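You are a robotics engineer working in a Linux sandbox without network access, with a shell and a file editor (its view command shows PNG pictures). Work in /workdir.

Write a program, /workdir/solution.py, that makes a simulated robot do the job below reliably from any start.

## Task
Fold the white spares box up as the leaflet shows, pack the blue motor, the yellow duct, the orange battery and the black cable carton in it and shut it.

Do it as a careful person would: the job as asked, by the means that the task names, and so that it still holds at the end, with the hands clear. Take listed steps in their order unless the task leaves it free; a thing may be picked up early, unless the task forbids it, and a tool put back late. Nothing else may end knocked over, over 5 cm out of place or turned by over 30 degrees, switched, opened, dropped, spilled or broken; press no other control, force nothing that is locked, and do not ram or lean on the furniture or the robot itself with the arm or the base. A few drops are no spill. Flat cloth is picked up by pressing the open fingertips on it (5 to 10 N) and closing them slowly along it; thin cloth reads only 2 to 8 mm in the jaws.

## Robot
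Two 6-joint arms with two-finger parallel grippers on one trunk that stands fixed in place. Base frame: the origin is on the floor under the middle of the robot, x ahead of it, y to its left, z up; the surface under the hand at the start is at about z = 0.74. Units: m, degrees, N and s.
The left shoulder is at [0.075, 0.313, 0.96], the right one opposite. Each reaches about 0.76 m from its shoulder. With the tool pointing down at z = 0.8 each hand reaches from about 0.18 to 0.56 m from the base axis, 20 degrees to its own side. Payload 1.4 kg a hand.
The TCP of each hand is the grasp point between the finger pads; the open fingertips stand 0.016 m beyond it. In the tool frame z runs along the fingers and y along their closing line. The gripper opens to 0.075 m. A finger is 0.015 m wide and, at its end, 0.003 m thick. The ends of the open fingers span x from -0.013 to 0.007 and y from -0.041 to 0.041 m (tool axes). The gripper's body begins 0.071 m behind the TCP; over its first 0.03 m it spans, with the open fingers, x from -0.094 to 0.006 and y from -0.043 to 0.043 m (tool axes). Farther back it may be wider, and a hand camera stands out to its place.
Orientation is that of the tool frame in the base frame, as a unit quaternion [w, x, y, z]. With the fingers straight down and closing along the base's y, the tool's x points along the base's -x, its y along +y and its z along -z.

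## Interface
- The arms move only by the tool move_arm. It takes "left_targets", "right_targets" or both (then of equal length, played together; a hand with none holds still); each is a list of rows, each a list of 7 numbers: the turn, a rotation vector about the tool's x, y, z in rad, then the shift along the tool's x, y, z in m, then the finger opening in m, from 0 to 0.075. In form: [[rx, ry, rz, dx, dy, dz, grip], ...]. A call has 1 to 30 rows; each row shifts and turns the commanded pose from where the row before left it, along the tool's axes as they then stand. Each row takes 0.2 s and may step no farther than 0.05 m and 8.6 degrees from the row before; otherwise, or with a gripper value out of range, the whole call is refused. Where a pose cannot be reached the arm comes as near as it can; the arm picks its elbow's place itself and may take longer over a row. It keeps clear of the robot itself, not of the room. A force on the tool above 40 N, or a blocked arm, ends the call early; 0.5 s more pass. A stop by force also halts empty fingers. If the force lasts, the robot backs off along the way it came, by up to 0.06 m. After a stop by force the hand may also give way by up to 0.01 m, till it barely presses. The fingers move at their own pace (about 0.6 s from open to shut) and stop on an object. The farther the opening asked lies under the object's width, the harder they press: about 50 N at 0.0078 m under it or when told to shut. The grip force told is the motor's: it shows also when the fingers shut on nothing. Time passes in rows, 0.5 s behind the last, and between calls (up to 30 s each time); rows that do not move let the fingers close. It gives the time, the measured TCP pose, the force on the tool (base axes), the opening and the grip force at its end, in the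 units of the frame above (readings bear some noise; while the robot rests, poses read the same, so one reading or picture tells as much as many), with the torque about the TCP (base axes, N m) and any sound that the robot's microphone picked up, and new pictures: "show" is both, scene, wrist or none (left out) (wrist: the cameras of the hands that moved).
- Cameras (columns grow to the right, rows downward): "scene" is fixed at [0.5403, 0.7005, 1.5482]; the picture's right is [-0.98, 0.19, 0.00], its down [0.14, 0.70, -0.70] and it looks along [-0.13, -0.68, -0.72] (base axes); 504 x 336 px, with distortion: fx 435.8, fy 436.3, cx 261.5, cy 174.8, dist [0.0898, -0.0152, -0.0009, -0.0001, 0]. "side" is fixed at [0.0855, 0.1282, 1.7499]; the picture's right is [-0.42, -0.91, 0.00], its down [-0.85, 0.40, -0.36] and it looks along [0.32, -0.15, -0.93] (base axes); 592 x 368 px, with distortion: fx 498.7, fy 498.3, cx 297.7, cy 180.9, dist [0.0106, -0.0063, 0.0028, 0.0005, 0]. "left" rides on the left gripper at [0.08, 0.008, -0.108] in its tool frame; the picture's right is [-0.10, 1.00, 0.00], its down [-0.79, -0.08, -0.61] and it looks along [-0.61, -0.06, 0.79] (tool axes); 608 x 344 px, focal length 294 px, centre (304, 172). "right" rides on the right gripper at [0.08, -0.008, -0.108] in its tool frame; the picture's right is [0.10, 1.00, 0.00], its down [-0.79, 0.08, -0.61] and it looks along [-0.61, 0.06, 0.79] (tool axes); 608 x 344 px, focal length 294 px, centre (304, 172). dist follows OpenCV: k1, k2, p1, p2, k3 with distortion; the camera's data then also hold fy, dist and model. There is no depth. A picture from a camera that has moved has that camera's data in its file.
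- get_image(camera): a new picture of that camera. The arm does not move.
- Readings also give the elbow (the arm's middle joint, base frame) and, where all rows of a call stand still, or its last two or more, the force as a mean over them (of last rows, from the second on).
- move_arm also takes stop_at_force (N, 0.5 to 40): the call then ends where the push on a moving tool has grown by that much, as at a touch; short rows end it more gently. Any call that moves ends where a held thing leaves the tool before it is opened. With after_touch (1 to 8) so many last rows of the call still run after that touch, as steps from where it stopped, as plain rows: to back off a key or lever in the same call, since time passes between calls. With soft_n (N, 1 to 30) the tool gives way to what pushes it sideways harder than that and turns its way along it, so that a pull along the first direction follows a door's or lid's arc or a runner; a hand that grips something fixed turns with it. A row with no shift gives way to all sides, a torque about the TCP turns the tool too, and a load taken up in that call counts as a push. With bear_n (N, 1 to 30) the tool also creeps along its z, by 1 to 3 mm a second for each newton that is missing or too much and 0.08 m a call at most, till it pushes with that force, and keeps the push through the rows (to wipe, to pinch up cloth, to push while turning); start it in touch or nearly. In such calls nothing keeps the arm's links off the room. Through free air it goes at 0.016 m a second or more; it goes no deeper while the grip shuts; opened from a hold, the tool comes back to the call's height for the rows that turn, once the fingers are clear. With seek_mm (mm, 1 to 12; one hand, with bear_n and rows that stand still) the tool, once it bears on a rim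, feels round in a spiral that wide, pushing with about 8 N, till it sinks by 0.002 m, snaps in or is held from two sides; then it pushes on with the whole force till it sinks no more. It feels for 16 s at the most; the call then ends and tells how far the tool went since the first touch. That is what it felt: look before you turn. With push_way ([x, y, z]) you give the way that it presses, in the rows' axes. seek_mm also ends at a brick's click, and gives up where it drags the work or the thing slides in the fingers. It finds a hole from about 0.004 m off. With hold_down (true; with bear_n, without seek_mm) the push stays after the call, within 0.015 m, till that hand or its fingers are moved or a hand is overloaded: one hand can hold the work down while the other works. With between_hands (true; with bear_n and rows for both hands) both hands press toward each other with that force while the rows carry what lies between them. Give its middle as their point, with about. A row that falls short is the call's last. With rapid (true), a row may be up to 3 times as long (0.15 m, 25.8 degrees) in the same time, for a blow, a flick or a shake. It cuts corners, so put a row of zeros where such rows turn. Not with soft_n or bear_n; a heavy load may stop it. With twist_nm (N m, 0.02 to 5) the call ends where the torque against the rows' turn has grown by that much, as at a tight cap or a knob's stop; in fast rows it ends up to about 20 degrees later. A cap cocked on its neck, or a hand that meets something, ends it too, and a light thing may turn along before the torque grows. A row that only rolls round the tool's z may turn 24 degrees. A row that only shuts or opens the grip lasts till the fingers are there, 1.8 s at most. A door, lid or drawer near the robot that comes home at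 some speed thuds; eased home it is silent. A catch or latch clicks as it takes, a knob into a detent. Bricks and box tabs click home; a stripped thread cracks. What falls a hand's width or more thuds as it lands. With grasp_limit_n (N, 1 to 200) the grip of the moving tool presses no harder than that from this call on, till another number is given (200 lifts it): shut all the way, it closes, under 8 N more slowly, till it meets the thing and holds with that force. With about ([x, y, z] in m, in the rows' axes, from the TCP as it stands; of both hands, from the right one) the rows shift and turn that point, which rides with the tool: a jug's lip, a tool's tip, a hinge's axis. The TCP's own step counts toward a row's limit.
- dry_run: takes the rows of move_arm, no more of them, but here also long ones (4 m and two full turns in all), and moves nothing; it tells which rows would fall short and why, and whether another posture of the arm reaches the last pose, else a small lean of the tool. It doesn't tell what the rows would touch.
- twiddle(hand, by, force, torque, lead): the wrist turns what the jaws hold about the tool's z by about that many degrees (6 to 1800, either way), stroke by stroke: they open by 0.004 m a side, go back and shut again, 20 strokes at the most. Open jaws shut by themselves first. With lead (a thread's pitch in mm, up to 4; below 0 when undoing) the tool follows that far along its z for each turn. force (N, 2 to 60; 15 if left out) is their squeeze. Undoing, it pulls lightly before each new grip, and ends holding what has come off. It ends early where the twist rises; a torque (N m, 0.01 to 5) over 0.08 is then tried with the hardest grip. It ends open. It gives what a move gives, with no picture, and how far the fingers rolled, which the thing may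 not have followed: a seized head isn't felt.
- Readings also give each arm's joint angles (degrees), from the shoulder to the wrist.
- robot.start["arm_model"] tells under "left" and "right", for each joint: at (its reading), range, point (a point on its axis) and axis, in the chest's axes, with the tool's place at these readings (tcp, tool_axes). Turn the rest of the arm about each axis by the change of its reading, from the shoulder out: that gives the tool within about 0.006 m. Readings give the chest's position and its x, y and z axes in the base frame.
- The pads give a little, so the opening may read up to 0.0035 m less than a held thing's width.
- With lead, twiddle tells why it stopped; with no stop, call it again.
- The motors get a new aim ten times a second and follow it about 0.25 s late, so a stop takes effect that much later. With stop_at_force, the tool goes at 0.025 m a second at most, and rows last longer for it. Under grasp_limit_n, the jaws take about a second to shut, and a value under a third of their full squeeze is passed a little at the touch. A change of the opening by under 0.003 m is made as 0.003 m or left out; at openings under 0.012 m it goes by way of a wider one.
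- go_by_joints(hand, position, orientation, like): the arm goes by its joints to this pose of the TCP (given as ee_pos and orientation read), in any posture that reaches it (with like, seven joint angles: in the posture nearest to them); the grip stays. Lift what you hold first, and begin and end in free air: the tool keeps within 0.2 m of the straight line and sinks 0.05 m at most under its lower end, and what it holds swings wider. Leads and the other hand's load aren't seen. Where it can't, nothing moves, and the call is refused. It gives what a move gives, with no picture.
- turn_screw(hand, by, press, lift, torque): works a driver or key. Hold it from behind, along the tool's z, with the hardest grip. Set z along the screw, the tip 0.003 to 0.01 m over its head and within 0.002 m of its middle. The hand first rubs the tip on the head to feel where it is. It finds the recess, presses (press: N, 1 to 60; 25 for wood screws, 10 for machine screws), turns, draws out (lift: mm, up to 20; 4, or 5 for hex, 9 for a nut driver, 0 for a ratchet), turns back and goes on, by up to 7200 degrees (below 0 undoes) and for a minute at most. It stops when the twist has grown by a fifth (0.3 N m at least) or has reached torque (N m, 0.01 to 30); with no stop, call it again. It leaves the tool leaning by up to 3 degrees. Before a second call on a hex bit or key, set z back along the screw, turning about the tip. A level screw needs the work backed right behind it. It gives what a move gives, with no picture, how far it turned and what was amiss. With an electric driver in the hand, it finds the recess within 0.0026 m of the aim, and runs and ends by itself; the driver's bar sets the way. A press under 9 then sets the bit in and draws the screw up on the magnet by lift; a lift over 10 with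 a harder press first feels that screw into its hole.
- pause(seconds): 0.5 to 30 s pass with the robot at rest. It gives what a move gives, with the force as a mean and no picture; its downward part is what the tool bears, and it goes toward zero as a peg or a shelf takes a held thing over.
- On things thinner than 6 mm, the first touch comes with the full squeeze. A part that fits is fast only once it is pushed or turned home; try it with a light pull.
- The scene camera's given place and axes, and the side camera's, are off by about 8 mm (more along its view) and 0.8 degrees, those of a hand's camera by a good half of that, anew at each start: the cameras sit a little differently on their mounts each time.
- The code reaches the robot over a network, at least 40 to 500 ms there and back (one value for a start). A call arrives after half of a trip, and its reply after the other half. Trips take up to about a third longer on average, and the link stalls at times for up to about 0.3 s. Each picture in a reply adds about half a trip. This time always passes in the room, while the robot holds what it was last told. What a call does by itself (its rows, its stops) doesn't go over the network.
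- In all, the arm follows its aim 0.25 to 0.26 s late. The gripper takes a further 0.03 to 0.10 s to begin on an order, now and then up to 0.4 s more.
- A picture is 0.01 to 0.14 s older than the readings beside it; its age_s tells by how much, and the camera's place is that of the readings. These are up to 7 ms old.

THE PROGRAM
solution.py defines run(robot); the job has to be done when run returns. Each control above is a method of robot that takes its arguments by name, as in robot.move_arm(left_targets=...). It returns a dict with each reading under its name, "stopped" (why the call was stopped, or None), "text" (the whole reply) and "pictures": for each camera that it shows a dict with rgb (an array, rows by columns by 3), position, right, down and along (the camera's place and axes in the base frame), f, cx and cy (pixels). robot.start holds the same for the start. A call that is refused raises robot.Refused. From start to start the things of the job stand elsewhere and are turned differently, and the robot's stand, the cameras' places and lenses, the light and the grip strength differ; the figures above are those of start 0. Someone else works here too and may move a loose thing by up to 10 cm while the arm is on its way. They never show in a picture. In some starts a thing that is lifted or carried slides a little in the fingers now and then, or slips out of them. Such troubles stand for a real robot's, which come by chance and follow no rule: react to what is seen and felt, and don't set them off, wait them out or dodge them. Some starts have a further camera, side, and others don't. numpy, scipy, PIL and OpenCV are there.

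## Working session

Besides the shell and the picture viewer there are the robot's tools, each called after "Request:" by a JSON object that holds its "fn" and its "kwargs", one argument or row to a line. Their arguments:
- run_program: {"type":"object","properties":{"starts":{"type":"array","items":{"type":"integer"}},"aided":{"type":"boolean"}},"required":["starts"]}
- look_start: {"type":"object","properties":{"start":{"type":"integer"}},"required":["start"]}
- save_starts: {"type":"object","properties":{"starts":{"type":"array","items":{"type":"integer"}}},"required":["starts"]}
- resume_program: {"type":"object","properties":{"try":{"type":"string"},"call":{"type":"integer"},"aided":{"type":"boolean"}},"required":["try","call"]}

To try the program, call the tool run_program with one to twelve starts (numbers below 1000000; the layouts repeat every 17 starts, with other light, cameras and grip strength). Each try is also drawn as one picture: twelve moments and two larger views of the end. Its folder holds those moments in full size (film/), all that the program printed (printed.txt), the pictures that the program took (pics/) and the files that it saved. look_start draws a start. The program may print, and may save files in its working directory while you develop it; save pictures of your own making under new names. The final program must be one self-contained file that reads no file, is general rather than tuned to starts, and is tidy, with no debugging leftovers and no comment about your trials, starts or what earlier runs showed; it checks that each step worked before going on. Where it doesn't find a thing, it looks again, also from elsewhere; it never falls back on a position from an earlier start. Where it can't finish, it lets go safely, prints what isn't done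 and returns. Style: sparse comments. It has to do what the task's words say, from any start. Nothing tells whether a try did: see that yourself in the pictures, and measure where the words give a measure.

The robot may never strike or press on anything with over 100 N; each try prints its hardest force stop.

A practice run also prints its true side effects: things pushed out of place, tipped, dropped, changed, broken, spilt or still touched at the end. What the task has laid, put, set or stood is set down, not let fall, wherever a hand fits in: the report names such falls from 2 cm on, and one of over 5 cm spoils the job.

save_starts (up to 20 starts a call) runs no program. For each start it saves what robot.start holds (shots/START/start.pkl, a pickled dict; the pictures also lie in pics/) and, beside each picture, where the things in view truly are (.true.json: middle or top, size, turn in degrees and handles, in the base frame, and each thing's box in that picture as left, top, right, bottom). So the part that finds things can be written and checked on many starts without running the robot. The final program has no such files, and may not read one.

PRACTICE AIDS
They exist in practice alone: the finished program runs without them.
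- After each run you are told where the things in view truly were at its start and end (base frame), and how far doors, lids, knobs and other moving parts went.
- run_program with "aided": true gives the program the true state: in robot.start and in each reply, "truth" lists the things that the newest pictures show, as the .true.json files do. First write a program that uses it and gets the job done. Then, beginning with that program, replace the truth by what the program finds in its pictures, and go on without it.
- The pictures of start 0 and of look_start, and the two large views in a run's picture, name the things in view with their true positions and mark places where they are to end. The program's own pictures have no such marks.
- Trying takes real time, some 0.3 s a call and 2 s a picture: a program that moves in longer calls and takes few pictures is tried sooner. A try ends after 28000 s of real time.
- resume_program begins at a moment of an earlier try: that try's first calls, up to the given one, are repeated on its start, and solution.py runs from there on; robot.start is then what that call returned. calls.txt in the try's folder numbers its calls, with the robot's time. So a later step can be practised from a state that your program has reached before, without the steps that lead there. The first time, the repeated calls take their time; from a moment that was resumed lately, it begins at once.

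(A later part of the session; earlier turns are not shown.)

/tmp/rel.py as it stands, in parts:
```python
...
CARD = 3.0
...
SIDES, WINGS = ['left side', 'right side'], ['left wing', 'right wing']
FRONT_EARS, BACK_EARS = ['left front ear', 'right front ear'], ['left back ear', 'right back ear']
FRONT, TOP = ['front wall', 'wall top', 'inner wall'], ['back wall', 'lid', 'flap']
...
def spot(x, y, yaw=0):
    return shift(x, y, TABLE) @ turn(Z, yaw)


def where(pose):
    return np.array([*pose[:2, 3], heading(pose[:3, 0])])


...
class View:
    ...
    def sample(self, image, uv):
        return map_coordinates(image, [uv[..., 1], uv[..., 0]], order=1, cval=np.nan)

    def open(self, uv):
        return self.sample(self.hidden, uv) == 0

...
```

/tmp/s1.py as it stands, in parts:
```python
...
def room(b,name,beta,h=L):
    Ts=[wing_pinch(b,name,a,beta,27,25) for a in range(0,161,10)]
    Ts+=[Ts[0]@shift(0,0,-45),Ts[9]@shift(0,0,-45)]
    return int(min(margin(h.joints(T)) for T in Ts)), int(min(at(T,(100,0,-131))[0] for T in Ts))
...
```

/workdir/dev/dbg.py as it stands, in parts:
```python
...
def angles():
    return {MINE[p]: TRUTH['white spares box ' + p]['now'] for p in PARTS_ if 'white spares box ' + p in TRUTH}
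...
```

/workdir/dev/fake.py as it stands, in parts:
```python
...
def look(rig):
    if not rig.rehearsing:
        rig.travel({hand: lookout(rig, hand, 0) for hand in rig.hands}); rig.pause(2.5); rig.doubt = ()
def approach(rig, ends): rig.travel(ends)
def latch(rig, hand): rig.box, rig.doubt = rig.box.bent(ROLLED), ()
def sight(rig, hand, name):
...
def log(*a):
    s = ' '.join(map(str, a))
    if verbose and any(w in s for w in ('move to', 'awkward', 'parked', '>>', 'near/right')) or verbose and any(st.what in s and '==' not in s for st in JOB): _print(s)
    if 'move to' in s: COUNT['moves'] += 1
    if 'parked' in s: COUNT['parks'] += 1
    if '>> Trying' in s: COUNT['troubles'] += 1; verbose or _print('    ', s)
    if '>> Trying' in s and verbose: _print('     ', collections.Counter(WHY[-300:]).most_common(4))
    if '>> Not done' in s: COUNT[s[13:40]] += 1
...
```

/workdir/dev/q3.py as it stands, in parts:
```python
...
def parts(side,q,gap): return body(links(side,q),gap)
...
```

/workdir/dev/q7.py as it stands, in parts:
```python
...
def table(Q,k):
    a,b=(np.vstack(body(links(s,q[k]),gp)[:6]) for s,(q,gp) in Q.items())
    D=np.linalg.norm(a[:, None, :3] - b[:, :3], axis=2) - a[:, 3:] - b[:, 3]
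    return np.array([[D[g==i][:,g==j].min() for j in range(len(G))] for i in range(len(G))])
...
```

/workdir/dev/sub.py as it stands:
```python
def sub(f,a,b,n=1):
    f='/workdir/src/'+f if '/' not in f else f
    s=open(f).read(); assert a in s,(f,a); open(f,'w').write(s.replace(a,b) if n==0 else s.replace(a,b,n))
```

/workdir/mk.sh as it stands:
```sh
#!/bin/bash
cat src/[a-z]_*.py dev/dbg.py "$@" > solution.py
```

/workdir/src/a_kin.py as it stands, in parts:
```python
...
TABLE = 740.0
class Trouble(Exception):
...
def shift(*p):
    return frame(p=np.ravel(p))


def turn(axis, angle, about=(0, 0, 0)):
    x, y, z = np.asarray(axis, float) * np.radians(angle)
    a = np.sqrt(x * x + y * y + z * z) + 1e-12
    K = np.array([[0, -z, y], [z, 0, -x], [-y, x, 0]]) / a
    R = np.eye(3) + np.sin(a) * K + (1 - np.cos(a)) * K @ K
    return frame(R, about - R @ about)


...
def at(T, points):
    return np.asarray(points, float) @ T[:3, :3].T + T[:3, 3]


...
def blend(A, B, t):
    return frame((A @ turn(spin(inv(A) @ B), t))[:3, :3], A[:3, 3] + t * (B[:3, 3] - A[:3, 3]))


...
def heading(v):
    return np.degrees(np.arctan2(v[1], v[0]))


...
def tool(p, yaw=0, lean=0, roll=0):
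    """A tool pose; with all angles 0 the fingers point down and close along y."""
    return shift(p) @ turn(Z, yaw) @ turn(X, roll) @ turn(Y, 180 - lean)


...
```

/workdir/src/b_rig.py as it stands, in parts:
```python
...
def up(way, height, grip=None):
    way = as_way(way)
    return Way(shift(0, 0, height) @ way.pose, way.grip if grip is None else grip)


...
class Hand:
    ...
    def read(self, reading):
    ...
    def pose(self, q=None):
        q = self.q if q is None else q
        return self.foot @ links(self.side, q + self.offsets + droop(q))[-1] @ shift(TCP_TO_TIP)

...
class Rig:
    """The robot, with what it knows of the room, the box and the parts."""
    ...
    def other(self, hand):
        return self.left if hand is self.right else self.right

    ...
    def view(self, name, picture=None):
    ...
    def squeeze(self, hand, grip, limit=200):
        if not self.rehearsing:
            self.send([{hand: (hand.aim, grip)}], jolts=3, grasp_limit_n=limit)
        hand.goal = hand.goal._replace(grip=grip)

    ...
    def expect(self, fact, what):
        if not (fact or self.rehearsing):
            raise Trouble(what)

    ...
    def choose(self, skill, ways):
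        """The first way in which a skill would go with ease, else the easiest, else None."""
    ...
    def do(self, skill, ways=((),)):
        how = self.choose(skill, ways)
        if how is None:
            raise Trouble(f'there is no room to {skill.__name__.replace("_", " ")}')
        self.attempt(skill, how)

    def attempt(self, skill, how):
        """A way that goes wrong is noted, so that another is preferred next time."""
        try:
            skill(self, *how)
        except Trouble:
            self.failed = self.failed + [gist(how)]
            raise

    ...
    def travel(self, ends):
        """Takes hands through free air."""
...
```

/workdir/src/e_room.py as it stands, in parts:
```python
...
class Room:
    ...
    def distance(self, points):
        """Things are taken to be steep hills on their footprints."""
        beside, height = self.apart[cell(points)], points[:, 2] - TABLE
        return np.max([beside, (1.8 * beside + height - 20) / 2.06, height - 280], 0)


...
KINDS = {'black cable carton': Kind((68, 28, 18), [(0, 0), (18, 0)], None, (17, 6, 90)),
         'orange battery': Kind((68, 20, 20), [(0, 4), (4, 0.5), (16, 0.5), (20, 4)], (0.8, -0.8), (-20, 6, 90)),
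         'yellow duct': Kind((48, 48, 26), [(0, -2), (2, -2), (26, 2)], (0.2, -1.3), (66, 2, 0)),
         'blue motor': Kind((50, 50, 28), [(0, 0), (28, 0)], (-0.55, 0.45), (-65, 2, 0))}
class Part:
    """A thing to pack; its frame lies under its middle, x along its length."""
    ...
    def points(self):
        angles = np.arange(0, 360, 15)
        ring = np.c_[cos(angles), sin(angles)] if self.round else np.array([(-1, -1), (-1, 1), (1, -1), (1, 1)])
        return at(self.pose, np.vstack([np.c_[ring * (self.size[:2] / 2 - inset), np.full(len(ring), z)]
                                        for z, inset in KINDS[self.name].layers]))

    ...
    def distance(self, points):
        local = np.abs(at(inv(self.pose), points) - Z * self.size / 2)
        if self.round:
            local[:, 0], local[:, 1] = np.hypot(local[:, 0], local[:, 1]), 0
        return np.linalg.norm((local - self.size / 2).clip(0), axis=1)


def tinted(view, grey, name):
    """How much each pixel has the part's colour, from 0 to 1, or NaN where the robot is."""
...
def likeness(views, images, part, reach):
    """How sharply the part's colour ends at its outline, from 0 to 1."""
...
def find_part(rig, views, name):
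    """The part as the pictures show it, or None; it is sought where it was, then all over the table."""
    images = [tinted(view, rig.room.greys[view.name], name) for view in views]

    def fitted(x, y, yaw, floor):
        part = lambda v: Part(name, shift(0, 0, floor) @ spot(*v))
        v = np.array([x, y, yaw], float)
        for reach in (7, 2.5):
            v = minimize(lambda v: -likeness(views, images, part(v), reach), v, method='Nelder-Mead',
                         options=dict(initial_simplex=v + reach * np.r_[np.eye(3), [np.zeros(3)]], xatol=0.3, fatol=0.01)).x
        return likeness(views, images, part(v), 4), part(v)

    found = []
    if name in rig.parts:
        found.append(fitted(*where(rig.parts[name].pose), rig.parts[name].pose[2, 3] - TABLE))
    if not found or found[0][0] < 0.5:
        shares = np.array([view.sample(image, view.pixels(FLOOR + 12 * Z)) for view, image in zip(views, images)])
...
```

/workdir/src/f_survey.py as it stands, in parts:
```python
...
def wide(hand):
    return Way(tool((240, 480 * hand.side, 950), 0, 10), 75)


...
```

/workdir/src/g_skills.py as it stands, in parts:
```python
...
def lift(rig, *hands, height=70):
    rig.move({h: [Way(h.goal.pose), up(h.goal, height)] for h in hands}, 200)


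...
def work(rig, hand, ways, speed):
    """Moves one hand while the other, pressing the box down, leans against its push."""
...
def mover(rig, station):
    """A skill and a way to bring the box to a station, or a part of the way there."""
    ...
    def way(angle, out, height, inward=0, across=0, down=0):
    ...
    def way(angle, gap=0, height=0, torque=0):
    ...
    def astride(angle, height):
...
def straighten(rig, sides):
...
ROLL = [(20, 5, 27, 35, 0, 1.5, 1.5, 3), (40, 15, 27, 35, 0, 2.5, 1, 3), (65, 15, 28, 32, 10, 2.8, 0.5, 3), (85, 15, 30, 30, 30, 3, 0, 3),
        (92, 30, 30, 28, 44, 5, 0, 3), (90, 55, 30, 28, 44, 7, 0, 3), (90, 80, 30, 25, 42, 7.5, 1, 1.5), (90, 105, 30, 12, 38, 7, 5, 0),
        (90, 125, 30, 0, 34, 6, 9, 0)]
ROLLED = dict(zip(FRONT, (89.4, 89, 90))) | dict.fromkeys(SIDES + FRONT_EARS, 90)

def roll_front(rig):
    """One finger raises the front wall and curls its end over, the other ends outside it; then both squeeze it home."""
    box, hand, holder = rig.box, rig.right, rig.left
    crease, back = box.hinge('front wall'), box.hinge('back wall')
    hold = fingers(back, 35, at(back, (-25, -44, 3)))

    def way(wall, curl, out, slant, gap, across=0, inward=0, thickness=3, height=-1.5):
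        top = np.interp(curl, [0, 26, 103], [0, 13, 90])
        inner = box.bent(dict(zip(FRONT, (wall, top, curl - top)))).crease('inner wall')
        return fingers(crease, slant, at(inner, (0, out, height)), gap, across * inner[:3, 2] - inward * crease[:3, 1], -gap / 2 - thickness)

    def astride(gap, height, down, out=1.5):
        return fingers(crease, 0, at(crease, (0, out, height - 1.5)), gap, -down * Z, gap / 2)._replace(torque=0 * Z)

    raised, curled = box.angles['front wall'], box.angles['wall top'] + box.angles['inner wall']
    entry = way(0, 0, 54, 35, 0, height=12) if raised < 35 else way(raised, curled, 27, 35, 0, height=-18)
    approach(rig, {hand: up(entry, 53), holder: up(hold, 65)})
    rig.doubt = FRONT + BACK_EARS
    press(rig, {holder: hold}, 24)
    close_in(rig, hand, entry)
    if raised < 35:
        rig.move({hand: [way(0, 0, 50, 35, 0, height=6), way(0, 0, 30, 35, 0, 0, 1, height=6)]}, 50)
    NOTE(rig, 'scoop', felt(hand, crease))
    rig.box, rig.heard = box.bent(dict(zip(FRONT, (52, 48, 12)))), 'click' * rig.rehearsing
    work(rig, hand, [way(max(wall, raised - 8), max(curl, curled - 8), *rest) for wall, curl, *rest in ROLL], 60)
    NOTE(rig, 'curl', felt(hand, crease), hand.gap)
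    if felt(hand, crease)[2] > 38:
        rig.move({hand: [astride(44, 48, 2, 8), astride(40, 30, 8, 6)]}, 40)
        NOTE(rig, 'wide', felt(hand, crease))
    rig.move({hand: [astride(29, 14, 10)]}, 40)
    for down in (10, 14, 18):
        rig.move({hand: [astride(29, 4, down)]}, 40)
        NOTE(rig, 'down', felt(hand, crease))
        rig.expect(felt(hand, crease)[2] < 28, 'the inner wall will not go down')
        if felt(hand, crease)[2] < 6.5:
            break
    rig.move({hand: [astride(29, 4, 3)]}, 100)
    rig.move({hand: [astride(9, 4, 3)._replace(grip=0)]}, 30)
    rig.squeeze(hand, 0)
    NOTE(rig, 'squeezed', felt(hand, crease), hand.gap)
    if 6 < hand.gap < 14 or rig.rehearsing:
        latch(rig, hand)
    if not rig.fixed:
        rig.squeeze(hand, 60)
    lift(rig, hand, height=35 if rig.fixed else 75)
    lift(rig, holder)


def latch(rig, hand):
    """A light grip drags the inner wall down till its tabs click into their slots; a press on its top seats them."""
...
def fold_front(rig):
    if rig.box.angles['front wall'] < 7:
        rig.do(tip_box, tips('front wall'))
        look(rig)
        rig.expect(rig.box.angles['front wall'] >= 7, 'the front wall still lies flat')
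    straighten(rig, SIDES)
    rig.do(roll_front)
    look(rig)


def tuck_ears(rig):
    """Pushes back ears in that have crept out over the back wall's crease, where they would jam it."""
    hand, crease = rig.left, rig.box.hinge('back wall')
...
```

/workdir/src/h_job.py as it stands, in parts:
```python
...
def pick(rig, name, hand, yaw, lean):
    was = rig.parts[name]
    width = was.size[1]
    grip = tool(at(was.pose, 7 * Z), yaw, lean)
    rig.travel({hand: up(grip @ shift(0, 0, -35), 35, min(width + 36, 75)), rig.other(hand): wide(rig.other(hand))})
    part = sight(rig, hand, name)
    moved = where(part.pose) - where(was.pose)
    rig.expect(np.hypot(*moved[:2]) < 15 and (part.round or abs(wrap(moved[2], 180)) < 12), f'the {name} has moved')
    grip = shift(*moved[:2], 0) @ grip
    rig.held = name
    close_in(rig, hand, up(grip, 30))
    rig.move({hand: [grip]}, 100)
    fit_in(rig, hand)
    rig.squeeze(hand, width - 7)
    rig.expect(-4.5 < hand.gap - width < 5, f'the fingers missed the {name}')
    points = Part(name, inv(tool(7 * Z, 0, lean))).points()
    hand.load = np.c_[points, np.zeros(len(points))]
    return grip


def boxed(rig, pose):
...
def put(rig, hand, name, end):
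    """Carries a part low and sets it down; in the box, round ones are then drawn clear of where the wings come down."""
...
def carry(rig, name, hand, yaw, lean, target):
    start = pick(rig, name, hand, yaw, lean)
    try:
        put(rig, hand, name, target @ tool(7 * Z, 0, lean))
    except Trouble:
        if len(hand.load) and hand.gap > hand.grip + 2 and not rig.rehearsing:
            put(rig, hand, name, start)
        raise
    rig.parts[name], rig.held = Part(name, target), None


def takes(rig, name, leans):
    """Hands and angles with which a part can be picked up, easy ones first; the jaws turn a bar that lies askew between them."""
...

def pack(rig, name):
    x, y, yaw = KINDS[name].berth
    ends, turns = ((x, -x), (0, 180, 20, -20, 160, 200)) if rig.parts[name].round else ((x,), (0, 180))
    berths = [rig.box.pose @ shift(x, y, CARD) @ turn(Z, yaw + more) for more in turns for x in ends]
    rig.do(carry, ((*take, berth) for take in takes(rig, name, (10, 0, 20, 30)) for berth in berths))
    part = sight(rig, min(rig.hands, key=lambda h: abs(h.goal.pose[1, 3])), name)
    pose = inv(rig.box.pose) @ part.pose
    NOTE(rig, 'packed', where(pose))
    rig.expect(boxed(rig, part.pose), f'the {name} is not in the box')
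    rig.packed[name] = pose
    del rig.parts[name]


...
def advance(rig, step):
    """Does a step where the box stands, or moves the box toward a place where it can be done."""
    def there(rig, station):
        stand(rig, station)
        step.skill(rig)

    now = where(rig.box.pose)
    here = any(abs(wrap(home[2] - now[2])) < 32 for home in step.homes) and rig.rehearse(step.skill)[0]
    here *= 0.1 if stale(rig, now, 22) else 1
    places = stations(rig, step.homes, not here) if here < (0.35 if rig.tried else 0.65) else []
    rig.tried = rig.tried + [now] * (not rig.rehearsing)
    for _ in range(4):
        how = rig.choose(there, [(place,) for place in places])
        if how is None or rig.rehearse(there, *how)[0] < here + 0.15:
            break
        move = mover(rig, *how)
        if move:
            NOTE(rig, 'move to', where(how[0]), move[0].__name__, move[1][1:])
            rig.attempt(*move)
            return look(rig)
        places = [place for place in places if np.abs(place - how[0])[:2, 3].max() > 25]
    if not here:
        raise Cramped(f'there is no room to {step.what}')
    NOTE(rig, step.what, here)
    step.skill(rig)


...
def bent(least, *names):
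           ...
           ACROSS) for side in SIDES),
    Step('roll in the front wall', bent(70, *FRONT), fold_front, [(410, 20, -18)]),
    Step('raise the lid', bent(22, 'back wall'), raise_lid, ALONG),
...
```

```bash
cd /workdir; export OMP_NUM_THREADS=1 OPENBLAS_NUM_THREADS=1; python3 - <<'E'
exec(open('/workdir/dev/sub.py').read())
# far candidates
sub('e_room.py', '''    """The part as the pictures show it, or None; it is sought where it was, then all over the table."""
    images = [tinted(view, rig.room.greys[view.name], name) for view in views]
''', '''    """The part as the pictures show it, or None; it is sought where it was, then all over the table, where the match must be better."""
    images, was = [tinted(view, rig.room.greys[view.name], name) for view in views], rig.parts.get(name)
''')
sub('e_room.py', '''        return likeness(views, images, part(v), 4), part(v)

    found = []
    if name in rig.parts:
        found.append(fitted(*where(rig.parts[name].pose), rig.parts[name].pose[2, 3] - TABLE))
    if not found or found[0][0] < 0.5:''', '''        far = bool(was) and np.hypot(*(v[:2] - was.pose[:2, 3])) > 170
        return likeness(views, images, part(v), 4) - 0.15 * far, part(v)

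    found = [fitted(*where(was.pose), was.pose[2, 3] - TABLE)] if was else []
    if not found or found[0][0] < 0.5:''')
# picks
sub('h_job.py', '''    width = was.size[1]
    grip = tool(at(was.pose, 7 * Z), yaw, lean)
    rig.travel({hand: up(grip @ shift(0, 0, -35), 35, min(width + 36, 75)), rig.other(hand): wide(rig.other(hand))})''',
'''    grip, width = tool(at(was.pose, 7 * Z), yaw, lean), was.size[1]
    opening = min(width + (16 if boxed(rig, was.pose) else 36), 75)
    rig.travel({hand: up(grip @ shift(0, 0, -35), 35, opening), rig.other(hand): wide(rig.other(hand))})''')
sub('h_job.py', '''    rig.squeeze(hand, width - 7)
    rig.expect(-4.5 < hand.gap - width < 5, f'the fingers missed the {name}')''',
'''    rig.squeeze(hand, (width if part.round else part.size[2]) - 7)
    rig.expect(hand.grip + 2.5 < hand.gap < width + 5, f'the fingers missed the {name}')''')
sub('h_job.py', '''    except Trouble:
        if len(hand.load) and hand.gap > hand.grip + 2 and not rig.rehearsing:
            put(rig, hand, name, start)
        raise''', '''    except Trouble:
        if len(hand.load) and hand.gap > hand.grip + 2 and not rig.rehearsing:
            put(rig, hand, name, start)
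        else:
            rig.parts[name] = Part(name, spot(*hand.pose()[:2, 3], heading(hand.pose()[:3, 1]) + 90))
        raise''')
sub('h_job.py', '''def pack(rig, name):
    x, y, yaw = KINDS[name].berth
    ends, turns = ((x, -x), (0, 180, 20, -20, 160, 200)) if rig.parts[name].round else ((x,), (0, 180))
    berths = [rig.box.pose @ shift(x, y, CARD) @ turn(Z, yaw + more) for more in turns for x in ends]
    rig.do(carry, ((*take, berth) for take in takes(rig, name, (10, 0, 20, 30)) for berth in berths))
''', '''def pack(rig, name):
    """A part that has fallen into the box stays there, unless it lies astray and can be taken again."""
    part, (x, y, yaw) = rig.parts[name], KINDS[name].berth
    ends, turns = ((x, -x), (0, 180, 20, -20, 160, 200)) if part.round else ((x,), (0, 180))
    berths = [rig.box.pose @ shift(x, y, CARD) @ turn(Z, yaw + more) for more in turns for x in ends]
    ways = ((*take, berth) for take in takes(rig, name, (10, 0, 20, 30)) for berth in berths)
    astray = min(Part(name, berth).distance(part.points()).max() for berth in berths) > 0.3 * part.size[1]
    if not boxed(rig, part.pose):
        rig.do(carry, ways)
    elif astray and len(rig.failed) < 4 and (how := rig.choose(carry, ways)):
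        rig.attempt(carry, how)
''')
# aim beyond
sub('h_job.py', '''        move = mover(rig, *how)
''', '''        rest = (how[0] - rig.box.pose)[:3, 3]  # what a move leaves undone, the next one would leave as well
        move = mover(rig, shift(rest * (len(rig.tried) > 1 and np.linalg.norm(rest) < 14)) @ how[0])
''')
# front wall
sub('g_skills.py', '''    raised, curled = box.angles['front wall'], box.angles['wall top'] + box.angles['inner wall']
    entry = way(0, 0, 54, 35, 0, height=12) if raised < 35 else way(raised, curled, 27, 35, 0, height=-18)
    approach(rig, {hand: up(entry, 53), holder: up(hold, 65)})''', '''    raised, curled = box.angles['front wall'], box.angles['wall top'] + box.angles['inner wall']
    entry = astride(44, 56, 0, 8) if rolled(box) else way(0, 0, 54, 35, 0, height=12) if raised < 35 else way(raised, curled, 27, 35, 0, height=-18)
    approach(rig, {hand: up(entry, 20 if rolled(box) else 53), holder: up(hold, 65)})''')
sub('g_skills.py', '''    work(rig, hand, [way(max(wall, raised - 8), max(curl, curled - 8), *rest) for wall, curl, *rest in ROLL], 60)
''', '''    if not rolled(box):
        work(rig, hand, [way(max(wall, raised - 8), max(curl, curled - 8), *rest) for wall, curl, *rest in ROLL], 60)
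''')
sub('g_skills.py', '''def roll_front(rig):''', '''def rolled(box):
    return box.angles['front wall'] > 80 and box.angles['wall top'] + box.angles['inner wall'] > 125


def roll_front(rig):''')
sub('g_skills.py', '''    if 6 < hand.gap < 14 or rig.rehearsing:
        latch(rig, hand)''', '''    if 6 < hand.gap < 14 or rig.rehearsing or 'click' in rig.heard:
        latch(rig, hand)''')
sub('g_skills.py', '''    straighten(rig, SIDES)
    rig.do(roll_front)
    look(rig)
''', '''    straighten(rig, SIDES)
    again = rolled(rig.box)
    rig.do(roll_front)
    look(rig)
    if again and rolled(rig.box):  # a wall that has clicked in does not click again
        rig.box, rig.fixed = rig.box.bent(ROLLED), ROLLED
''')
sub('h_job.py', "bent(70, *FRONT), fold_front", "lambda rig: rig.fixed and rolled(rig.box), fold_front")
E
sed -i "s/^def latch(rig, hand): rig.box, rig.doubt = rig.box.bent(ROLLED), ()/def latch(rig, hand): rig.box, rig.doubt, rig.fixed = rig.box.bent(ROLLED), (), ROLLED/" dev/fake.py; grep -n "rig.fixed" src/*.py; grep -n "def spot\|def heading\|def where\|def tool" -A6 src/a_kin.py
```

```text
src/f_survey.py:165:    loose = [8 if name in rig.doubt else 0.1 if name in rig.fixed else 1.5 for name in box.angles]
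src/f_survey.py:225:        rig.doubt = [name for name in NAMES[1:] if name not in rig.fixed]
src/g_skills.py:419:    if not rig.fixed:
src/g_skills.py:421:    lift(rig, hand, height=35 if rig.fixed else 75)
src/g_skills.py:440:            rig.box, rig.doubt, rig.fixed = rig.box.bent(ROLLED), BACK_EARS, ROLLED
src/g_skills.py:456:        rig.box, rig.fixed = rig.box.bent(ROLLED), ROLLED
src/h_job.py:227:    Step('roll in the front wall', lambda rig: rig.fixed and rolled(rig.box), fold_front, [(410, 20, -18)]),
73:def heading(v):
74-    return np.degrees(np.arctan2(v[1], v[0]))
75-
76-
77-def wrap(angle, period=360):
78-    return (angle + period / 2) % period - period / 2
79-
--
89:def tool(p, yaw=0, lean=0, roll=0):
90-    """A tool pose; with all angles 0 the fingers point down and close along y."""
91-    return shift(p) @ turn(Z, yaw) @ turn(X, roll) @ turn(Y, 180 - lean)
92-
93-
94-# ---- the arms ----
95-
```

```bash
cd /workdir; export OMP_NUM_THREADS=1 OPENBLAS_NUM_THREADS=1; python3 - <<'E'
exec(open('/workdir/dev/sub.py').read())
sub('g_skills.py', " or rig.rehearsing or 'click' in rig.heard:", " or rig.rehearsing:")
sub('h_job.py', "lambda rig: rig.fixed and rolled(rig.box), fold_front", "lambda rig: rig.fixed, fold_front")
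E
cat > dev/inj.py <<'E'
import random
_init = Rig.__init__
def _init2(self, robot):
    _init(self, robot); self.eyes.pop('side', None)
    r = random.Random(int(1e4 * abs(sum(robot.start['left_ee_pos']) + 7 * sum(robot.start['right_ee_pos'])) + 1e4 * robot.start['pictures']['scene']['position'][0]))
    DBG['drops'] = {n: r.choice([0, 12, 25, 45, 130]) for n in r.sample(list(KINDS), 2)}
    DBG['front'] = r.choice(['deaf', 'early', '', ''])
    log('inject', DBG['drops'], DBG['front'])
Rig.__init__ = _init2
_put = put
def put(rig, hand, name, end):
    if not rig.rehearsing and boxed(rig, end) and name in DBG['drops']:
        d = DBG['drops'].pop(name); start = hand.goal.pose
        lift(rig, hand, height=56)
        rig.travel({hand: up(blend(end, start, min(d / np.linalg.norm((end - start)[:3, 3]), 0.9)), 56)})
        rig.squeeze(hand, KINDS[name].size[1] + 8); hand.gap = 0
        raise Trouble(f'injected drop {d}')
    _put(rig, hand, name, end)
_latch = latch
def latch(rig, hand):
    how = '' if rig.rehearsing else DBG.pop('front', '')
    if how == 'early':
        raise Trouble('injected early')
    _latch(rig, hand)
    if how == 'deaf':
        rig.fixed, rig.doubt = (), FRONT + BACK_EARS
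E
./mk.sh; (python3 dev/fake.py 0 1 2 3 4 5 6 7 8 > /tmp/a.txt 2>&1 &  python3 dev/fake.py 9 10 11 12 13 14 15 16 > /tmp/b.txt 2>&1; wait); cat /tmp/a.txt /tmp/b.txt | cut -c1-200
```

```text
0 time 664 calls 326 cpu 24 {'moves': 9}
1 time 714 calls 359 cpu 24 {'parks': 3, 'moves': 9}
2 time 699 calls 351 cpu 24 {'parks': 3, 'moves': 8}
3 time 680 calls 339 cpu 22 {'parks': 2, 'moves': 8}
4 time 702 calls 350 cpu 25 {'parks': 3, 'moves': 8}
5 time 722 calls 370 cpu 37 {'parks': 4, 'moves': 9}
6 time 689 calls 340 cpu 22 {'parks': 2, 'moves': 8}
7 time 740 calls 367 cpu 30 {'parks': 3, 'moves': 10}
8 time 665 calls 328 cpu 24 {'parks': 1, 'moves': 8}
9 time 729 calls 363 cpu 34 {'parks': 2, 'moves': 11}
10 time 701 calls 347 cpu 32 {'parks': 2, 'moves': 9}
11 time 674 calls 331 cpu 27 {'parks': 2, 'moves': 7}
12 time 697 calls 350 cpu 26 {'parks': 3, 'moves': 8}
13 time 682 calls 343 cpu 22 {'parks': 3, 'moves': 7}
14 time 679 calls 342 cpu 21 {'parks': 3, 'moves': 7}
15 time 734 calls 364 cpu 31 {'parks': 2, 'moves': 11}
16 time 679 calls 336 cpu 47 {'parks': 1, 'moves': 9}
```

```bash
cd /workdir; ./mk.sh dev/inj.py; python3 -c "import ast;ast.parse(open('/workdir/solution.py').read())"; cp -r src bak/src_0050
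```

```text
(no output)
```

Request:
{"fn": "run_program", "kwargs": {
  "starts": [85,87,89,90,91,93,95,96,97,98,99,100],
  "aided": true
}}

```text
start 85: the program ran to its end; ended at 2225 s after 1006 calls; force stops 1, the hardest at 40 N; side effects: none; picture: runs/081_start85/film.png
truly, at the start (base frame, m): white spares box middle [0.442, 0.069, 0.741], turned 101.0 degrees; blue motor middle [0.34, 0.307, 0.754], turned -18.0 degrees; white spares box inside top [0.44, 0.069, 0.743], turned 101.0 degrees; yellow duct middle [0.546, 0.265, 0.753], turned 122.0 degrees; orange battery middle [0.26, -0.199, 0.75], turned -120.0 degrees; black cable carton middle [0.348, -0.211, 0.749], turned -78.0 degrees; white spares box right back ear middle [0.341, 0.174, 0.741], turned to 0.0 degrees (shut 90.0, open 0.0); white spares box right side middle [0.418, 0.189, 0.741], turned to 0.0 degrees (shut 90.0, open 0.0); white spares box right lid wing middle [0.266, 0.149, 0.741], turned to 0.0 degrees (shut 90.0, open 0.0); white spares box right front ear middle [0.498, 0.205, 0.741], turned to -0.0 degrees (shut 90.0, open 0.0); white spares box back wall middle [0.363, 0.054, 0.741], turned to -0.0 degrees (shut 90.0, open 0.0); white spares box left lid wing middle [0.309, -0.071, 0.741], turned to 0.0 degrees (shut 90.0, open 0.0); white spares box lid middle [0.29, 0.04, 0.741], turned to -0.0 degrees (shut 90.0, open 0.0); white spares box lid flap middle [0.221, 0.026, 0.741], turned to 0.0 degrees (shut 90.0, open 0.0); white spares box left back ear middle [0.387, -0.065, 0.741], turned to 0.0 degrees (shut 90.0, open 0.0); white spares box front wall middle [0.52, 0.085, 0.741], turned to -0.0 degrees (shut 90.0, open 0.0)
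truly, at the end (base frame, m): white spares box middle [0.435, -0.085, 0.741], turned 1.0 degrees; blue motor middle [0.385, -0.106, 0.768], turned -89.0 degrees; white spares box inside top [0.435, -0.083, 0.743], turned 1.0 degrees; yellow duct middle [0.496, -0.084, 0.756], turned 127.0 degrees; orange battery middle [0.415, -0.079, 0.753], turned -90.0 degrees; black cable carton middle [0.453, -0.083, 0.752], turned -88.0 degrees; spinner nut middle [0.315, 0.505, 0.749], turned -90.0 degrees; guard ring nut middle [0.31, 0.585, 0.746], turned -90.0 degrees; desk fan motor middle [0.31, 0.67, 0.778], turned -90.0 degrees; front guard middle [0.465, 0.545, 0.767], turned -90.0 degrees; white spares box left front ear middle [0.359, -0.142, 0.762], turned to 89.5 degrees (shut 90.0, open 0.0); white spares box wall top middle [0.436, -0.141, 0.783], turned to 84.3 degrees (shut 90.0, open 0.0); white spares box front wall middle [0.436, -0.144, 0.762], turned to 89.3 degrees (shut 90.0, open 0.0); white spares box lid flap middle [0.435, -0.132, 0.782], turned to 90.7 degrees (shut 90.0, open 0.0); white spares box inner wall middle [0.435, -0.137, 0.763], turned to 94.7 degrees (shut 90.0, open 0.0)
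truly, parts that move: white spares box right back ear turns from 90 (shut) to 0 (open) degrees: 0 at the start, -72 to 158.3 on the way, 89.2 at the end; white spares box right side turns from 90 (shut) to 0 (open) degrees: 0 at the start, -0.1 to 158.8 on the way, 89.8 at the end; white spares box right lid wing turns from 90 (shut) to 0 (open) degrees: 0 at the start, 0 to 156.6 on the way, 89.3 at the end; white spares box right front ear turns from 90 (shut) to 0 (open) degrees: -0 at the start, -72 to 166.2 on the way, 89.5 at the end; white spares box back wall turns from 90 (shut) to 0 (open) degrees: -0 at the start, -0.3 to 90.7 on the way, 86 at the end; white spares box left lid wing turns from 90 (shut) to 0 (open) degrees: 0 at the start, 0 to 157.4 on the way, 89.4 at the end; white spares box lid turns from 90 (shut) to 0 (open) degrees: -0 at the start, -0.2 to 85.8 on the way, 85.4 at the end; white spares box lid flap turns from 90 (shut) to 0 (open) degrees: 0 at the start, -11.7 to 122.3 on the way, 90.7 at the end
Trying to pack the orange battery: injected drop 130.
Trying to pack the blue motor: injected drop 25.
Trying to pack the blue motor: the blue motor has moved.
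Trying to pack the blue motor: the blue motor is not where it was.
Trying to pack the blue motor: the blue motor has moved.
Trying to shut the lid: the box is not where it was.
Trying to shut the lid: the fingers missed the wall.
Trying to shut the lid: the fingers missed the wall.
Trying to shut the lid: the fingers missed the wall.
The box is folded, packed and shut.

start 87: the program ran to its end; ended at 1791 s after 1039 calls; force stops 1, the hardest at 40 N; side effects: kit box on the floor; kit duct on the floor; kit duct was dropped, not set down; picture: runs/081_start87/film.png
truly, at the start (base frame, m): white spares box middle [0.521, 0.013, 0.741], turned 91.0 degrees; blue motor middle [0.681, 0.214, 0.754], turned 172.0 degrees; white spares box inside top [0.519, 0.013, 0.743], turned 91.0 degrees; yellow duct middle [0.485, 0.271, 0.753], turned 12.0 degrees; orange battery middle [0.494, -0.32, 0.75], turned -27.0 degrees; black cable carton middle [0.416, -0.216, 0.749], turned 39.0 degrees; white spares box left lid wing middle [0.366, -0.101, 0.741], turned to 0.0 degrees (shut 90.0, open 0.0); white spares box left back ear middle [0.444, -0.11, 0.741], turned to 0.0 degrees (shut 90.0, open 0.0); white spares box left side middle [0.523, -0.109, 0.741], turned to 0.0 degrees (shut 90.0, open 0.0); white spares box lid middle [0.366, 0.01, 0.741], turned to -0.0 degrees (shut 90.0, open 0.0); white spares box lid flap middle [0.296, 0.009, 0.741], turned to -0.0 degrees (shut 90.0, open 0.0); desk fan motor middle [0.46, 0.52, 0.778], turned -90.0 degrees; white spares box back wall middle [0.441, 0.012, 0.741], turned to -0.0 degrees (shut 90.0, open 0.0); guard ring nut middle [0.46, 0.435, 0.746], turned -90.0 degrees; spinner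 nut middle [0.465, 0.355, 0.749], turned -90.0 degrees; white spares box left front ear middle [0.604, -0.107, 0.741], turned to -0.0 degrees (shut 90.0, open 0.0)
truly, at the end (base frame, m): white spares box middle [0.375, -0.104, 0.001], turned -3.0 degrees; blue motor middle [0.402, 0.325, 0.754], turned -176.0 degrees; white spares box inside top [0.375, -0.103, 0.003], turned -3.0 degrees; yellow duct middle [0.027, -0.304, 0.013], turned -140.0 degrees; orange battery middle [0.313, -0.082, 0.013], turned 104.0 degrees; black cable carton middle [0.154, -0.078, 0.055], turned 47.0 degrees; desk fan motor middle [0.46, 0.52, 0.778], turned -90.0 degrees; guard ring nut middle [0.46, 0.435, 0.746], turned -90.0 degrees; spinner nut middle [0.465, 0.355, 0.749], turned -90.0 degrees; front guard middle [0.615, 0.395, 0.767], turned -90.0 degrees
truly, parts that move: white spares box left lid wing turns from 90 (shut) to 0 (open) degrees: 0 at the start, 0 to 157.9 on the way, 90.8 at the end; white spares box left back ear turns from 90 (shut) to 0 (open) degrees: 0 at the start, -77.8 to 158.3 on the way, 90.3 at the end; white spares box left side turns from 90 (shut) to 0 (open) degrees: 0 at the start, -0.1 to 160.4 on the way, 91.7 at the end; white spares box lid turns from 90 (shut) to 0 (open) degrees: -0 at the start, -1.6 to 19.5 on the way, 5.2 at the end; white spares box lid flap turns from 90 (shut) to 0 (open) degrees: -0 at the start, -11.8 to 108.8 on the way, 54.6 at the end; white spares box back wall turns from 90 (shut) to 0 (open) degrees: -0 at the start, -0.5 to 90.7 on the way, 38 at the end; white spares box left front ear turns from 90 (shut) to 0 (open) degrees: -0 at the start, -77.8 to 165.2 on the way, 89.5 at the end; white spares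 box right lid wing turns from 90 (shut) to 0 (open) degrees: 0 at the start, 0 to 157.3 on the way, 90.3 at the end
Trying to pack the black cable carton: injected drop 130.
Trying to pack the yellow duct: injected drop 0.
Trying to pack the yellow duct: the yellow duct is not where it was.
Trying to pack the yellow duct: the yellow duct is not to be seen.
Trying to pack the yellow duct: the box cannot be made out.
Trying to pack the yellow duct: the box cannot be made out.
Trying to pack the yellow duct: the box cannot be made out.
Trying to pack the yellow duct: the box cannot be made out.
Trying to pack the yellow duct: the box cannot be made out.
Trying to pack the yellow duct: the box cannot be made out.
Trying to pack the yellow duct: the box cannot be made out.
Trying to pack the yellow duct: the box cannot be made out.
Trying to pack the yellow duct: the box cannot be made out.
Trying to pack the yellow duct: the box cannot be made out.
Trying to pack the yellow duct: the box cannot be made out.
Trying to pack the yellow duct: the box cannot be made out.
Trying to pack the yellow duct: the box cannot be made out.
Trying to pack the yellow duct: the box cannot be made out.
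Trying to pack the yellow duct: the box cannot be made out.
Trying to pack the yellow duct: the box cannot be made out.
Trying to pack the yellow duct: the box cannot be made out.
Trying to pack the yellow duct: the box cannot be made out.
Trying to pack the yellow duct: the box cannot be made out.
Trying to pack the yellow duct: the box cannot be made out.
Trying to pack the yellow duct: the box cannot be made out.
Not done: pack the yellow duct, pack the blue motor, shut the lid.

start 89: the program ran to its end; ended at 1826 s after 899 calls; force stops 0; side effects: none; picture: runs/081_start89/film.png
truly, at the start (base frame, m): white spares box middle [0.444, -0.065, 0.741], turned -107.0 degrees; blue motor middle [0.565, 0.163, 0.754], turned 112.0 degrees; white spares box inside top [0.445, -0.065, 0.743], turned -107.0 degrees; yellow duct middle [0.453, 0.17, 0.753], turned -113.0 degrees; orange battery middle [0.469, -0.282, 0.75], turned 101.0 degrees; black cable carton middle [0.638, -0.285, 0.749], turned -123.0 degrees; white spares box right front ear middle [0.33, -0.157, 0.741], turned to -0.0 degrees (shut 90.0, open 0.0); white spares box right side middle [0.408, -0.181, 0.741], turned to 0.0 degrees (shut 90.0, open 0.0); guard ring nut middle [0.41, 0.435, 0.746], turned -90.0 degrees; desk fan motor middle [0.41, 0.52, 0.778], turned -90.0 degrees; spinner nut middle [0.415, 0.355, 0.749], turned -90.0 degrees; white spares box right back ear middle [0.483, -0.204, 0.741], turned to 0.0 degrees (shut 90.0, open 0.0); white spares box front wall middle [0.368, -0.041, 0.741], turned to -0.0 degrees (shut 90.0, open 0.0); white spares box wall top middle [0.345, -0.034, 0.741], turned to -0.0 degrees (shut 90.0, open 0.0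); white spares box inner wall middle [0.322, -0.027, 0.741], turned to 0.0 degrees (shut 90.0, open 0.0); white spares box back wall middle [0.52, -0.088, 0.741], turned to -0.0 degrees (shut 90.0, open 0.0)
truly, at the end (base frame, m): white spares box middle [0.404, 0.012, 0.741], turned -8.0 degrees; blue motor middle [0.331, 0.322, 0.754], turned 132.0 degrees; white spares box inside top [0.404, 0.014, 0.743], turned -8.0 degrees; yellow duct middle [0.332, 0.482, 0.753], turned -63.0 degrees; orange battery middle [0.469, -0.282, 0.75], turned 101.0 degrees; black cable carton middle [0.638, -0.285, 0.749], turned -123.0 degrees; desk fan motor middle [0.41, 0.52, 0.778], turned -90.0 degrees; guard ring nut middle [0.41, 0.435, 0.746], turned -90.0 degrees; spinner nut middle [0.415, 0.355, 0.749], turned -90.0 degrees; white spares box left lid wing middle [0.315, 0.183, 0.742], turned to 0.7 degrees (shut 90.0, open 0.0); white spares box lid flap middle [0.435, 0.235, 0.742], turned to -0.0 degrees (shut 90.0, open 0.0); front guard middle [0.565, 0.395, 0.767], turned -90.0 degrees; propeller middle [0.577, 0.565, 0.752], turned -75.0 degrees; white spares box lid middle [0.425, 0.165, 0.742], turned to -0.1 degrees (shut 90.0, open 0.0)
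truly, parts that move: white spares box right front ear turns from 90 (shut) to 0 (open) degrees: -0 at the start, -74.2 to 158.5 on the way, 87.3 at the end; white spares box right side turns from 90 (shut) to 0 (open) degrees: 0 at the start, -0.1 to 159.4 on the way, 90.8 at the end; white spares box right back ear turns from 90 (shut) to 0 (open) degrees: 0 at the start, -74.1 to 168.6 on the way, 93.8 at the end; white spares box front wall turns from 90 (shut) to 0 (open) degrees: -0 at the start, -0.1 to 90.8 on the way, 41.5 at the end; white spares box wall top turns from 90 (shut) to 0 (open) degrees: -0 at the start, -0 to 98.5 on the way, 56.9 at the end; white spares box inner wall turns from 90 (shut) to 0 (open) degrees: 0 at the start, 0 to 109.4 on the way, 63.4 at the end; white spares box back wall turns from 90 (shut) to 0 (open) degrees: -0 at the start, -0.3 to 8.1 on the way, 0.1 at the end; white spares box left front ear turns from 90 (shut) to 0 (open) degrees: -0 at the start, -73 to 157.3 on the way, 87.2 at the end
Trying to roll in the front wall: injected early.
Trying to roll in the front wall: the inner wall will not go down.
Trying to roll in the front wall: the inner wall will not go down.
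Trying to roll in the front wall: the inner wall will not go down.
Trying to roll in the front wall: the inner wall will not go down.
Trying to roll in the front wall: the inner wall will not go down.
Trying to roll in the front wall: the inner wall will not go down.
Trying to roll in the front wall: the inner wall will not go down.
Trying to roll in the front wall: the inner wall will not go down.
Trying to roll in the front wall: the inner wall will not go down.
Trying to roll in the front wall: the inner wall will not go down.
Trying to roll in the front wall: the inner wall will not go down.
Trying to roll in the front wall: the inner wall will not go down.
Trying to roll in the front wall: the inner wall will not go down.
Trying to roll in the front wall: the inner wall will not go down.
Trying to roll in the front wall: the inner wall will not go down.
Trying to roll in the front wall: the inner wall will not go down.
Trying to roll in the front wall: the inner wall will not go down.
Not done: roll in the front wall, raise the lid, fold the left wing, fold the right wing, fold the flap, pack the black cable carton, pack the orange battery, pack the yellow duct, pack the blue motor, shut the lid.

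start 90: the program ran to its end; ended at 1267 s after 409 calls; force stops 1, the hardest at 40 N; side effects: none; picture: runs/081_start90/film.png
truly, at the start (base frame, m): white spares box middle [0.265, 0.056, 0.741], turned -72.0 degrees; blue motor middle [0.48, 0.324, 0.754], turned 113.0 degrees; white spares box inside top [0.267, 0.057, 0.743], turned -72.0 degrees; yellow duct middle [0.368, 0.293, 0.753], turned 35.0 degrees; orange battery middle [0.21, -0.169, 0.75], turned -56.0 degrees; black cable carton middle [0.458, -0.162, 0.749], turned 160.0 degrees; white spares box right side middle [0.303, -0.06, 0.741], turned to 0.0 degrees (shut 90.0, open 0.0); white spares box left lid wing middle [0.38, 0.211, 0.741], turned to 0.0 degrees (shut 90.0, open 0.0); white spares box left back ear middle [0.303, 0.197, 0.741], turned to 0.0 degrees (shut 90.0, open 0.0); white spares box right back ear middle [0.378, -0.035, 0.741], turned to 0.0 degrees (shut 90.0, open 0.0); white spares box right front ear middle [0.225, -0.085, 0.741], turned to -0.0 degrees (shut 90.0, open 0.0); white spares box lid middle [0.412, 0.104, 0.741], turned to -0.0 degrees (shut 90.0, open 0.0); white spares box left side middle [0.227, 0.173, 0.741], turned to 0.0 degrees (shut 90.0, open 0.0); white spares box right lid wing middle [0.449, -0.002, 0.741], turned to 0.0 degrees (shut 90.0, open 0.0); white spares box back wall middle [0.341, 0.081, 0.741], turned to -0.0 degrees (shut 90.0, open 0.0); white spares box lid flap middle [0.478, 0.126, 0.741], turned to 0.0 degrees (shut 90.0, open 0.0)
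truly, at the end (base frame, m): white spares box middle [0.335, 0.014, 0.741], turned -91.0 degrees; blue motor middle [0.4, 0.356, 0.754], turned 119.0 degrees; white spares box inside top [0.336, 0.014, 0.743], turned -91.0 degrees; yellow duct middle [0.322, 0.387, 0.753], turned 30.0 degrees; orange battery middle [0.391, -0.25, 0.75], turned 9.0 degrees; black cable carton middle [0.499, -0.234, 0.749], turned -172.0 degrees; spinner nut middle [0.265, 0.455, 0.749], turned -90.0 degrees; guard ring nut middle [0.26, 0.535, 0.746], turned -90.0 degrees; desk fan motor middle [0.26, 0.62, 0.778], turned -90.0 degrees; front guard middle [0.415, 0.495, 0.767], turned -90.0 degrees; white spares box left front ear middle [0.261, 0.131, 0.763], turned to -40.0 degrees (shut 90.0, open 0.0); white spares box right front ear middle [0.257, -0.102, 0.762], turned to -36.5 degrees (shut 90.0, open 0.0); white spares box left side middle [0.336, 0.114, 0.762], turned to 93.7 degrees (shut 90.0, open 0.0); desk fan base middle [0.345, 0.835, 0.769], turned -90.0 degrees; white spares box left back ear middle [0.41, 0.128, 0.763], turned to -40.0 degrees (shut 90.0, open 0.0); white spares box right side middle [0.333, -0.088, 0.762], turned to 89.1 degrees (shut 90.0, open 0.0)
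truly, parts that move: white spares box right side turns from 90 (shut) to 0 (open) degrees: 0 at the start, -0.1 to 159.2 on the way, 89.1 at the end; white spares box left lid wing turns from 90 (shut) to 0 (open) degrees: 0 at the start, 0 to 1.5 on the way, 1.3 at the end; white spares box left back ear turns from 90 (shut) to 0 (open) degrees: 0 at the start, -73.3 to 0.6 on the way, -40 at the end; white spares box right back ear turns from 90 (shut) to 0 (open) degrees: 0 at the start, -73.4 to 0.5 on the way, -36.5 at the end; white spares box right front ear turns from 90 (shut) to 0 (open) degrees: -0 at the start, -73.4 to 0.2 on the way, -36.5 at the end; white spares box lid turns from 90 (shut) to 0 (open) degrees: -0 at the start, -0 to 0.1 on the way, 0.1 at the end; white spares box left side turns from 90 (shut) to 0 (open) degrees: 0 at the start, -0.1 to 159 on the way, 93.7 at the end; white spares box right lid wing turns from 90 (shut) to 0 (open) degrees: 0 at the start, 0 to 1.6 on the way, 1.4 at the end
e left side.
Trying to fold in the ears of the left side: there is no room to fold in the ears of the left side.
Trying to fold in the ears of the left side: there is no room to fold in the ears of the left side.
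Trying to fold in the ears of the left side: there is no room to fold in the ears of the left side.
Trying to fold in the ears of the left side: there is no room to fold in the ears of the left side.
Trying to fold in the ears of the left side: there is no room to fold in the ears of the left side.
Trying to fold in the ears of the left side: there is no room to fold in the ears of the left side.
Trying to fold in the ears of the left side: there is no room to fold in the ears of the left side.
Trying to fold in the ears of the left side: there is no room to fold in the ears of the left side.
Trying to fold in the ears of the left side: there is no room to fold in the ears of the left side.
Trying to fold in the ears of the left side: there is no room to fold in the ears of the left side.
Trying to fold in the ears of the left side: there is no room to fold in the ears of the left side.
Trying to fold in the ears of the left side: there is no room to fold in the ears of the left side.
Trying to fold in the ears of the left side: there is no room to fold in the ears of the left side.
Trying to fold in the ears of the left side: there is no room to fold in the ears of the left side.
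Trying to fold in the ears of the left side: there is no room to fold in the ears of the left side.
Trying to fold in the ears of the left side: there is no room to fold in the ears of the left side.
Trying to fold in the ears of the left side: there is no room to fold in the ears of the left side.
Trying to fold in the ears of the left side: there is no room to fold in the ears of the left side.
Trying to fold in the ears of the left side: there is no room to fold in the ears of the left side.
Trying to fold in the ears of the left side: there is no room to fold in the ears of the left side.
Trying to fold in the ears of the left side: there is no room to fold in the ears of the left side.
Trying to fold in the ears of the left side: there is no room to fold in the ears of the left side.
Not done: fold in the ears of the left side, fold in the ears of the right side, roll in the front wall, raise the lid, fold the left wing, fold the right wing, fold the flap, pack the black cable carton, pack the orange battery, pack the yellow duct, pack the blue motor, shut the lid.

start 91: the program ran to its end; ended at 1035 s after 715 calls; force stops 0; side effects: kit duct was dropped, not set down; kit core was dropped, not set down; picture: runs/081_start91/film.png
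truly, at the start (base frame, m): white spares box middle [0.371, -0.07, 0.741], turned -108.0 degrees; blue motor middle [0.477, 0.234, 0.754], turned -65.0 degrees; white spares box inside top [0.373, -0.071, 0.743], turned -108.0 degrees; yellow duct middle [0.441, 0.118, 0.753], turned -11.0 degrees; orange battery middle [0.321, -0.312, 0.75], turned -59.0 degrees; black cable carton middle [0.488, -0.353, 0.749], turned -95.0 degrees; desk fan motor middle [0.36, 0.52, 0.778], turned -90.0 degrees; guard ring nut middle [0.36, 0.435, 0.746], turned -90.0 degrees; spinner nut middle [0.365, 0.355, 0.749], turned -90.0 degrees; front guard middle [0.515, 0.395, 0.767], turned -90.0 degrees; white spares box right front ear middle [0.256, -0.16, 0.741], turned to -0.0 degrees (shut 90.0, open 0.0); white spares box right side middle [0.333, -0.186, 0.741], turned to 0.0 degrees (shut 90.0, open 0.0); propeller middle [0.527, 0.565, 0.752], turned -75.0 degrees; white spares box front wall middle [0.296, -0.045, 0.741], turned to -0.0 degrees (shut 90.0, open 0.0); white spares box right back ear middle [0.408, -0.211, 0.741], turned to 0.0 degrees (shut 90.0, open 0.0); white spares box wall top middle [0.273, -0.037, 0.741], turned to -0.0 degrees (shut 90.0, open 0.0)
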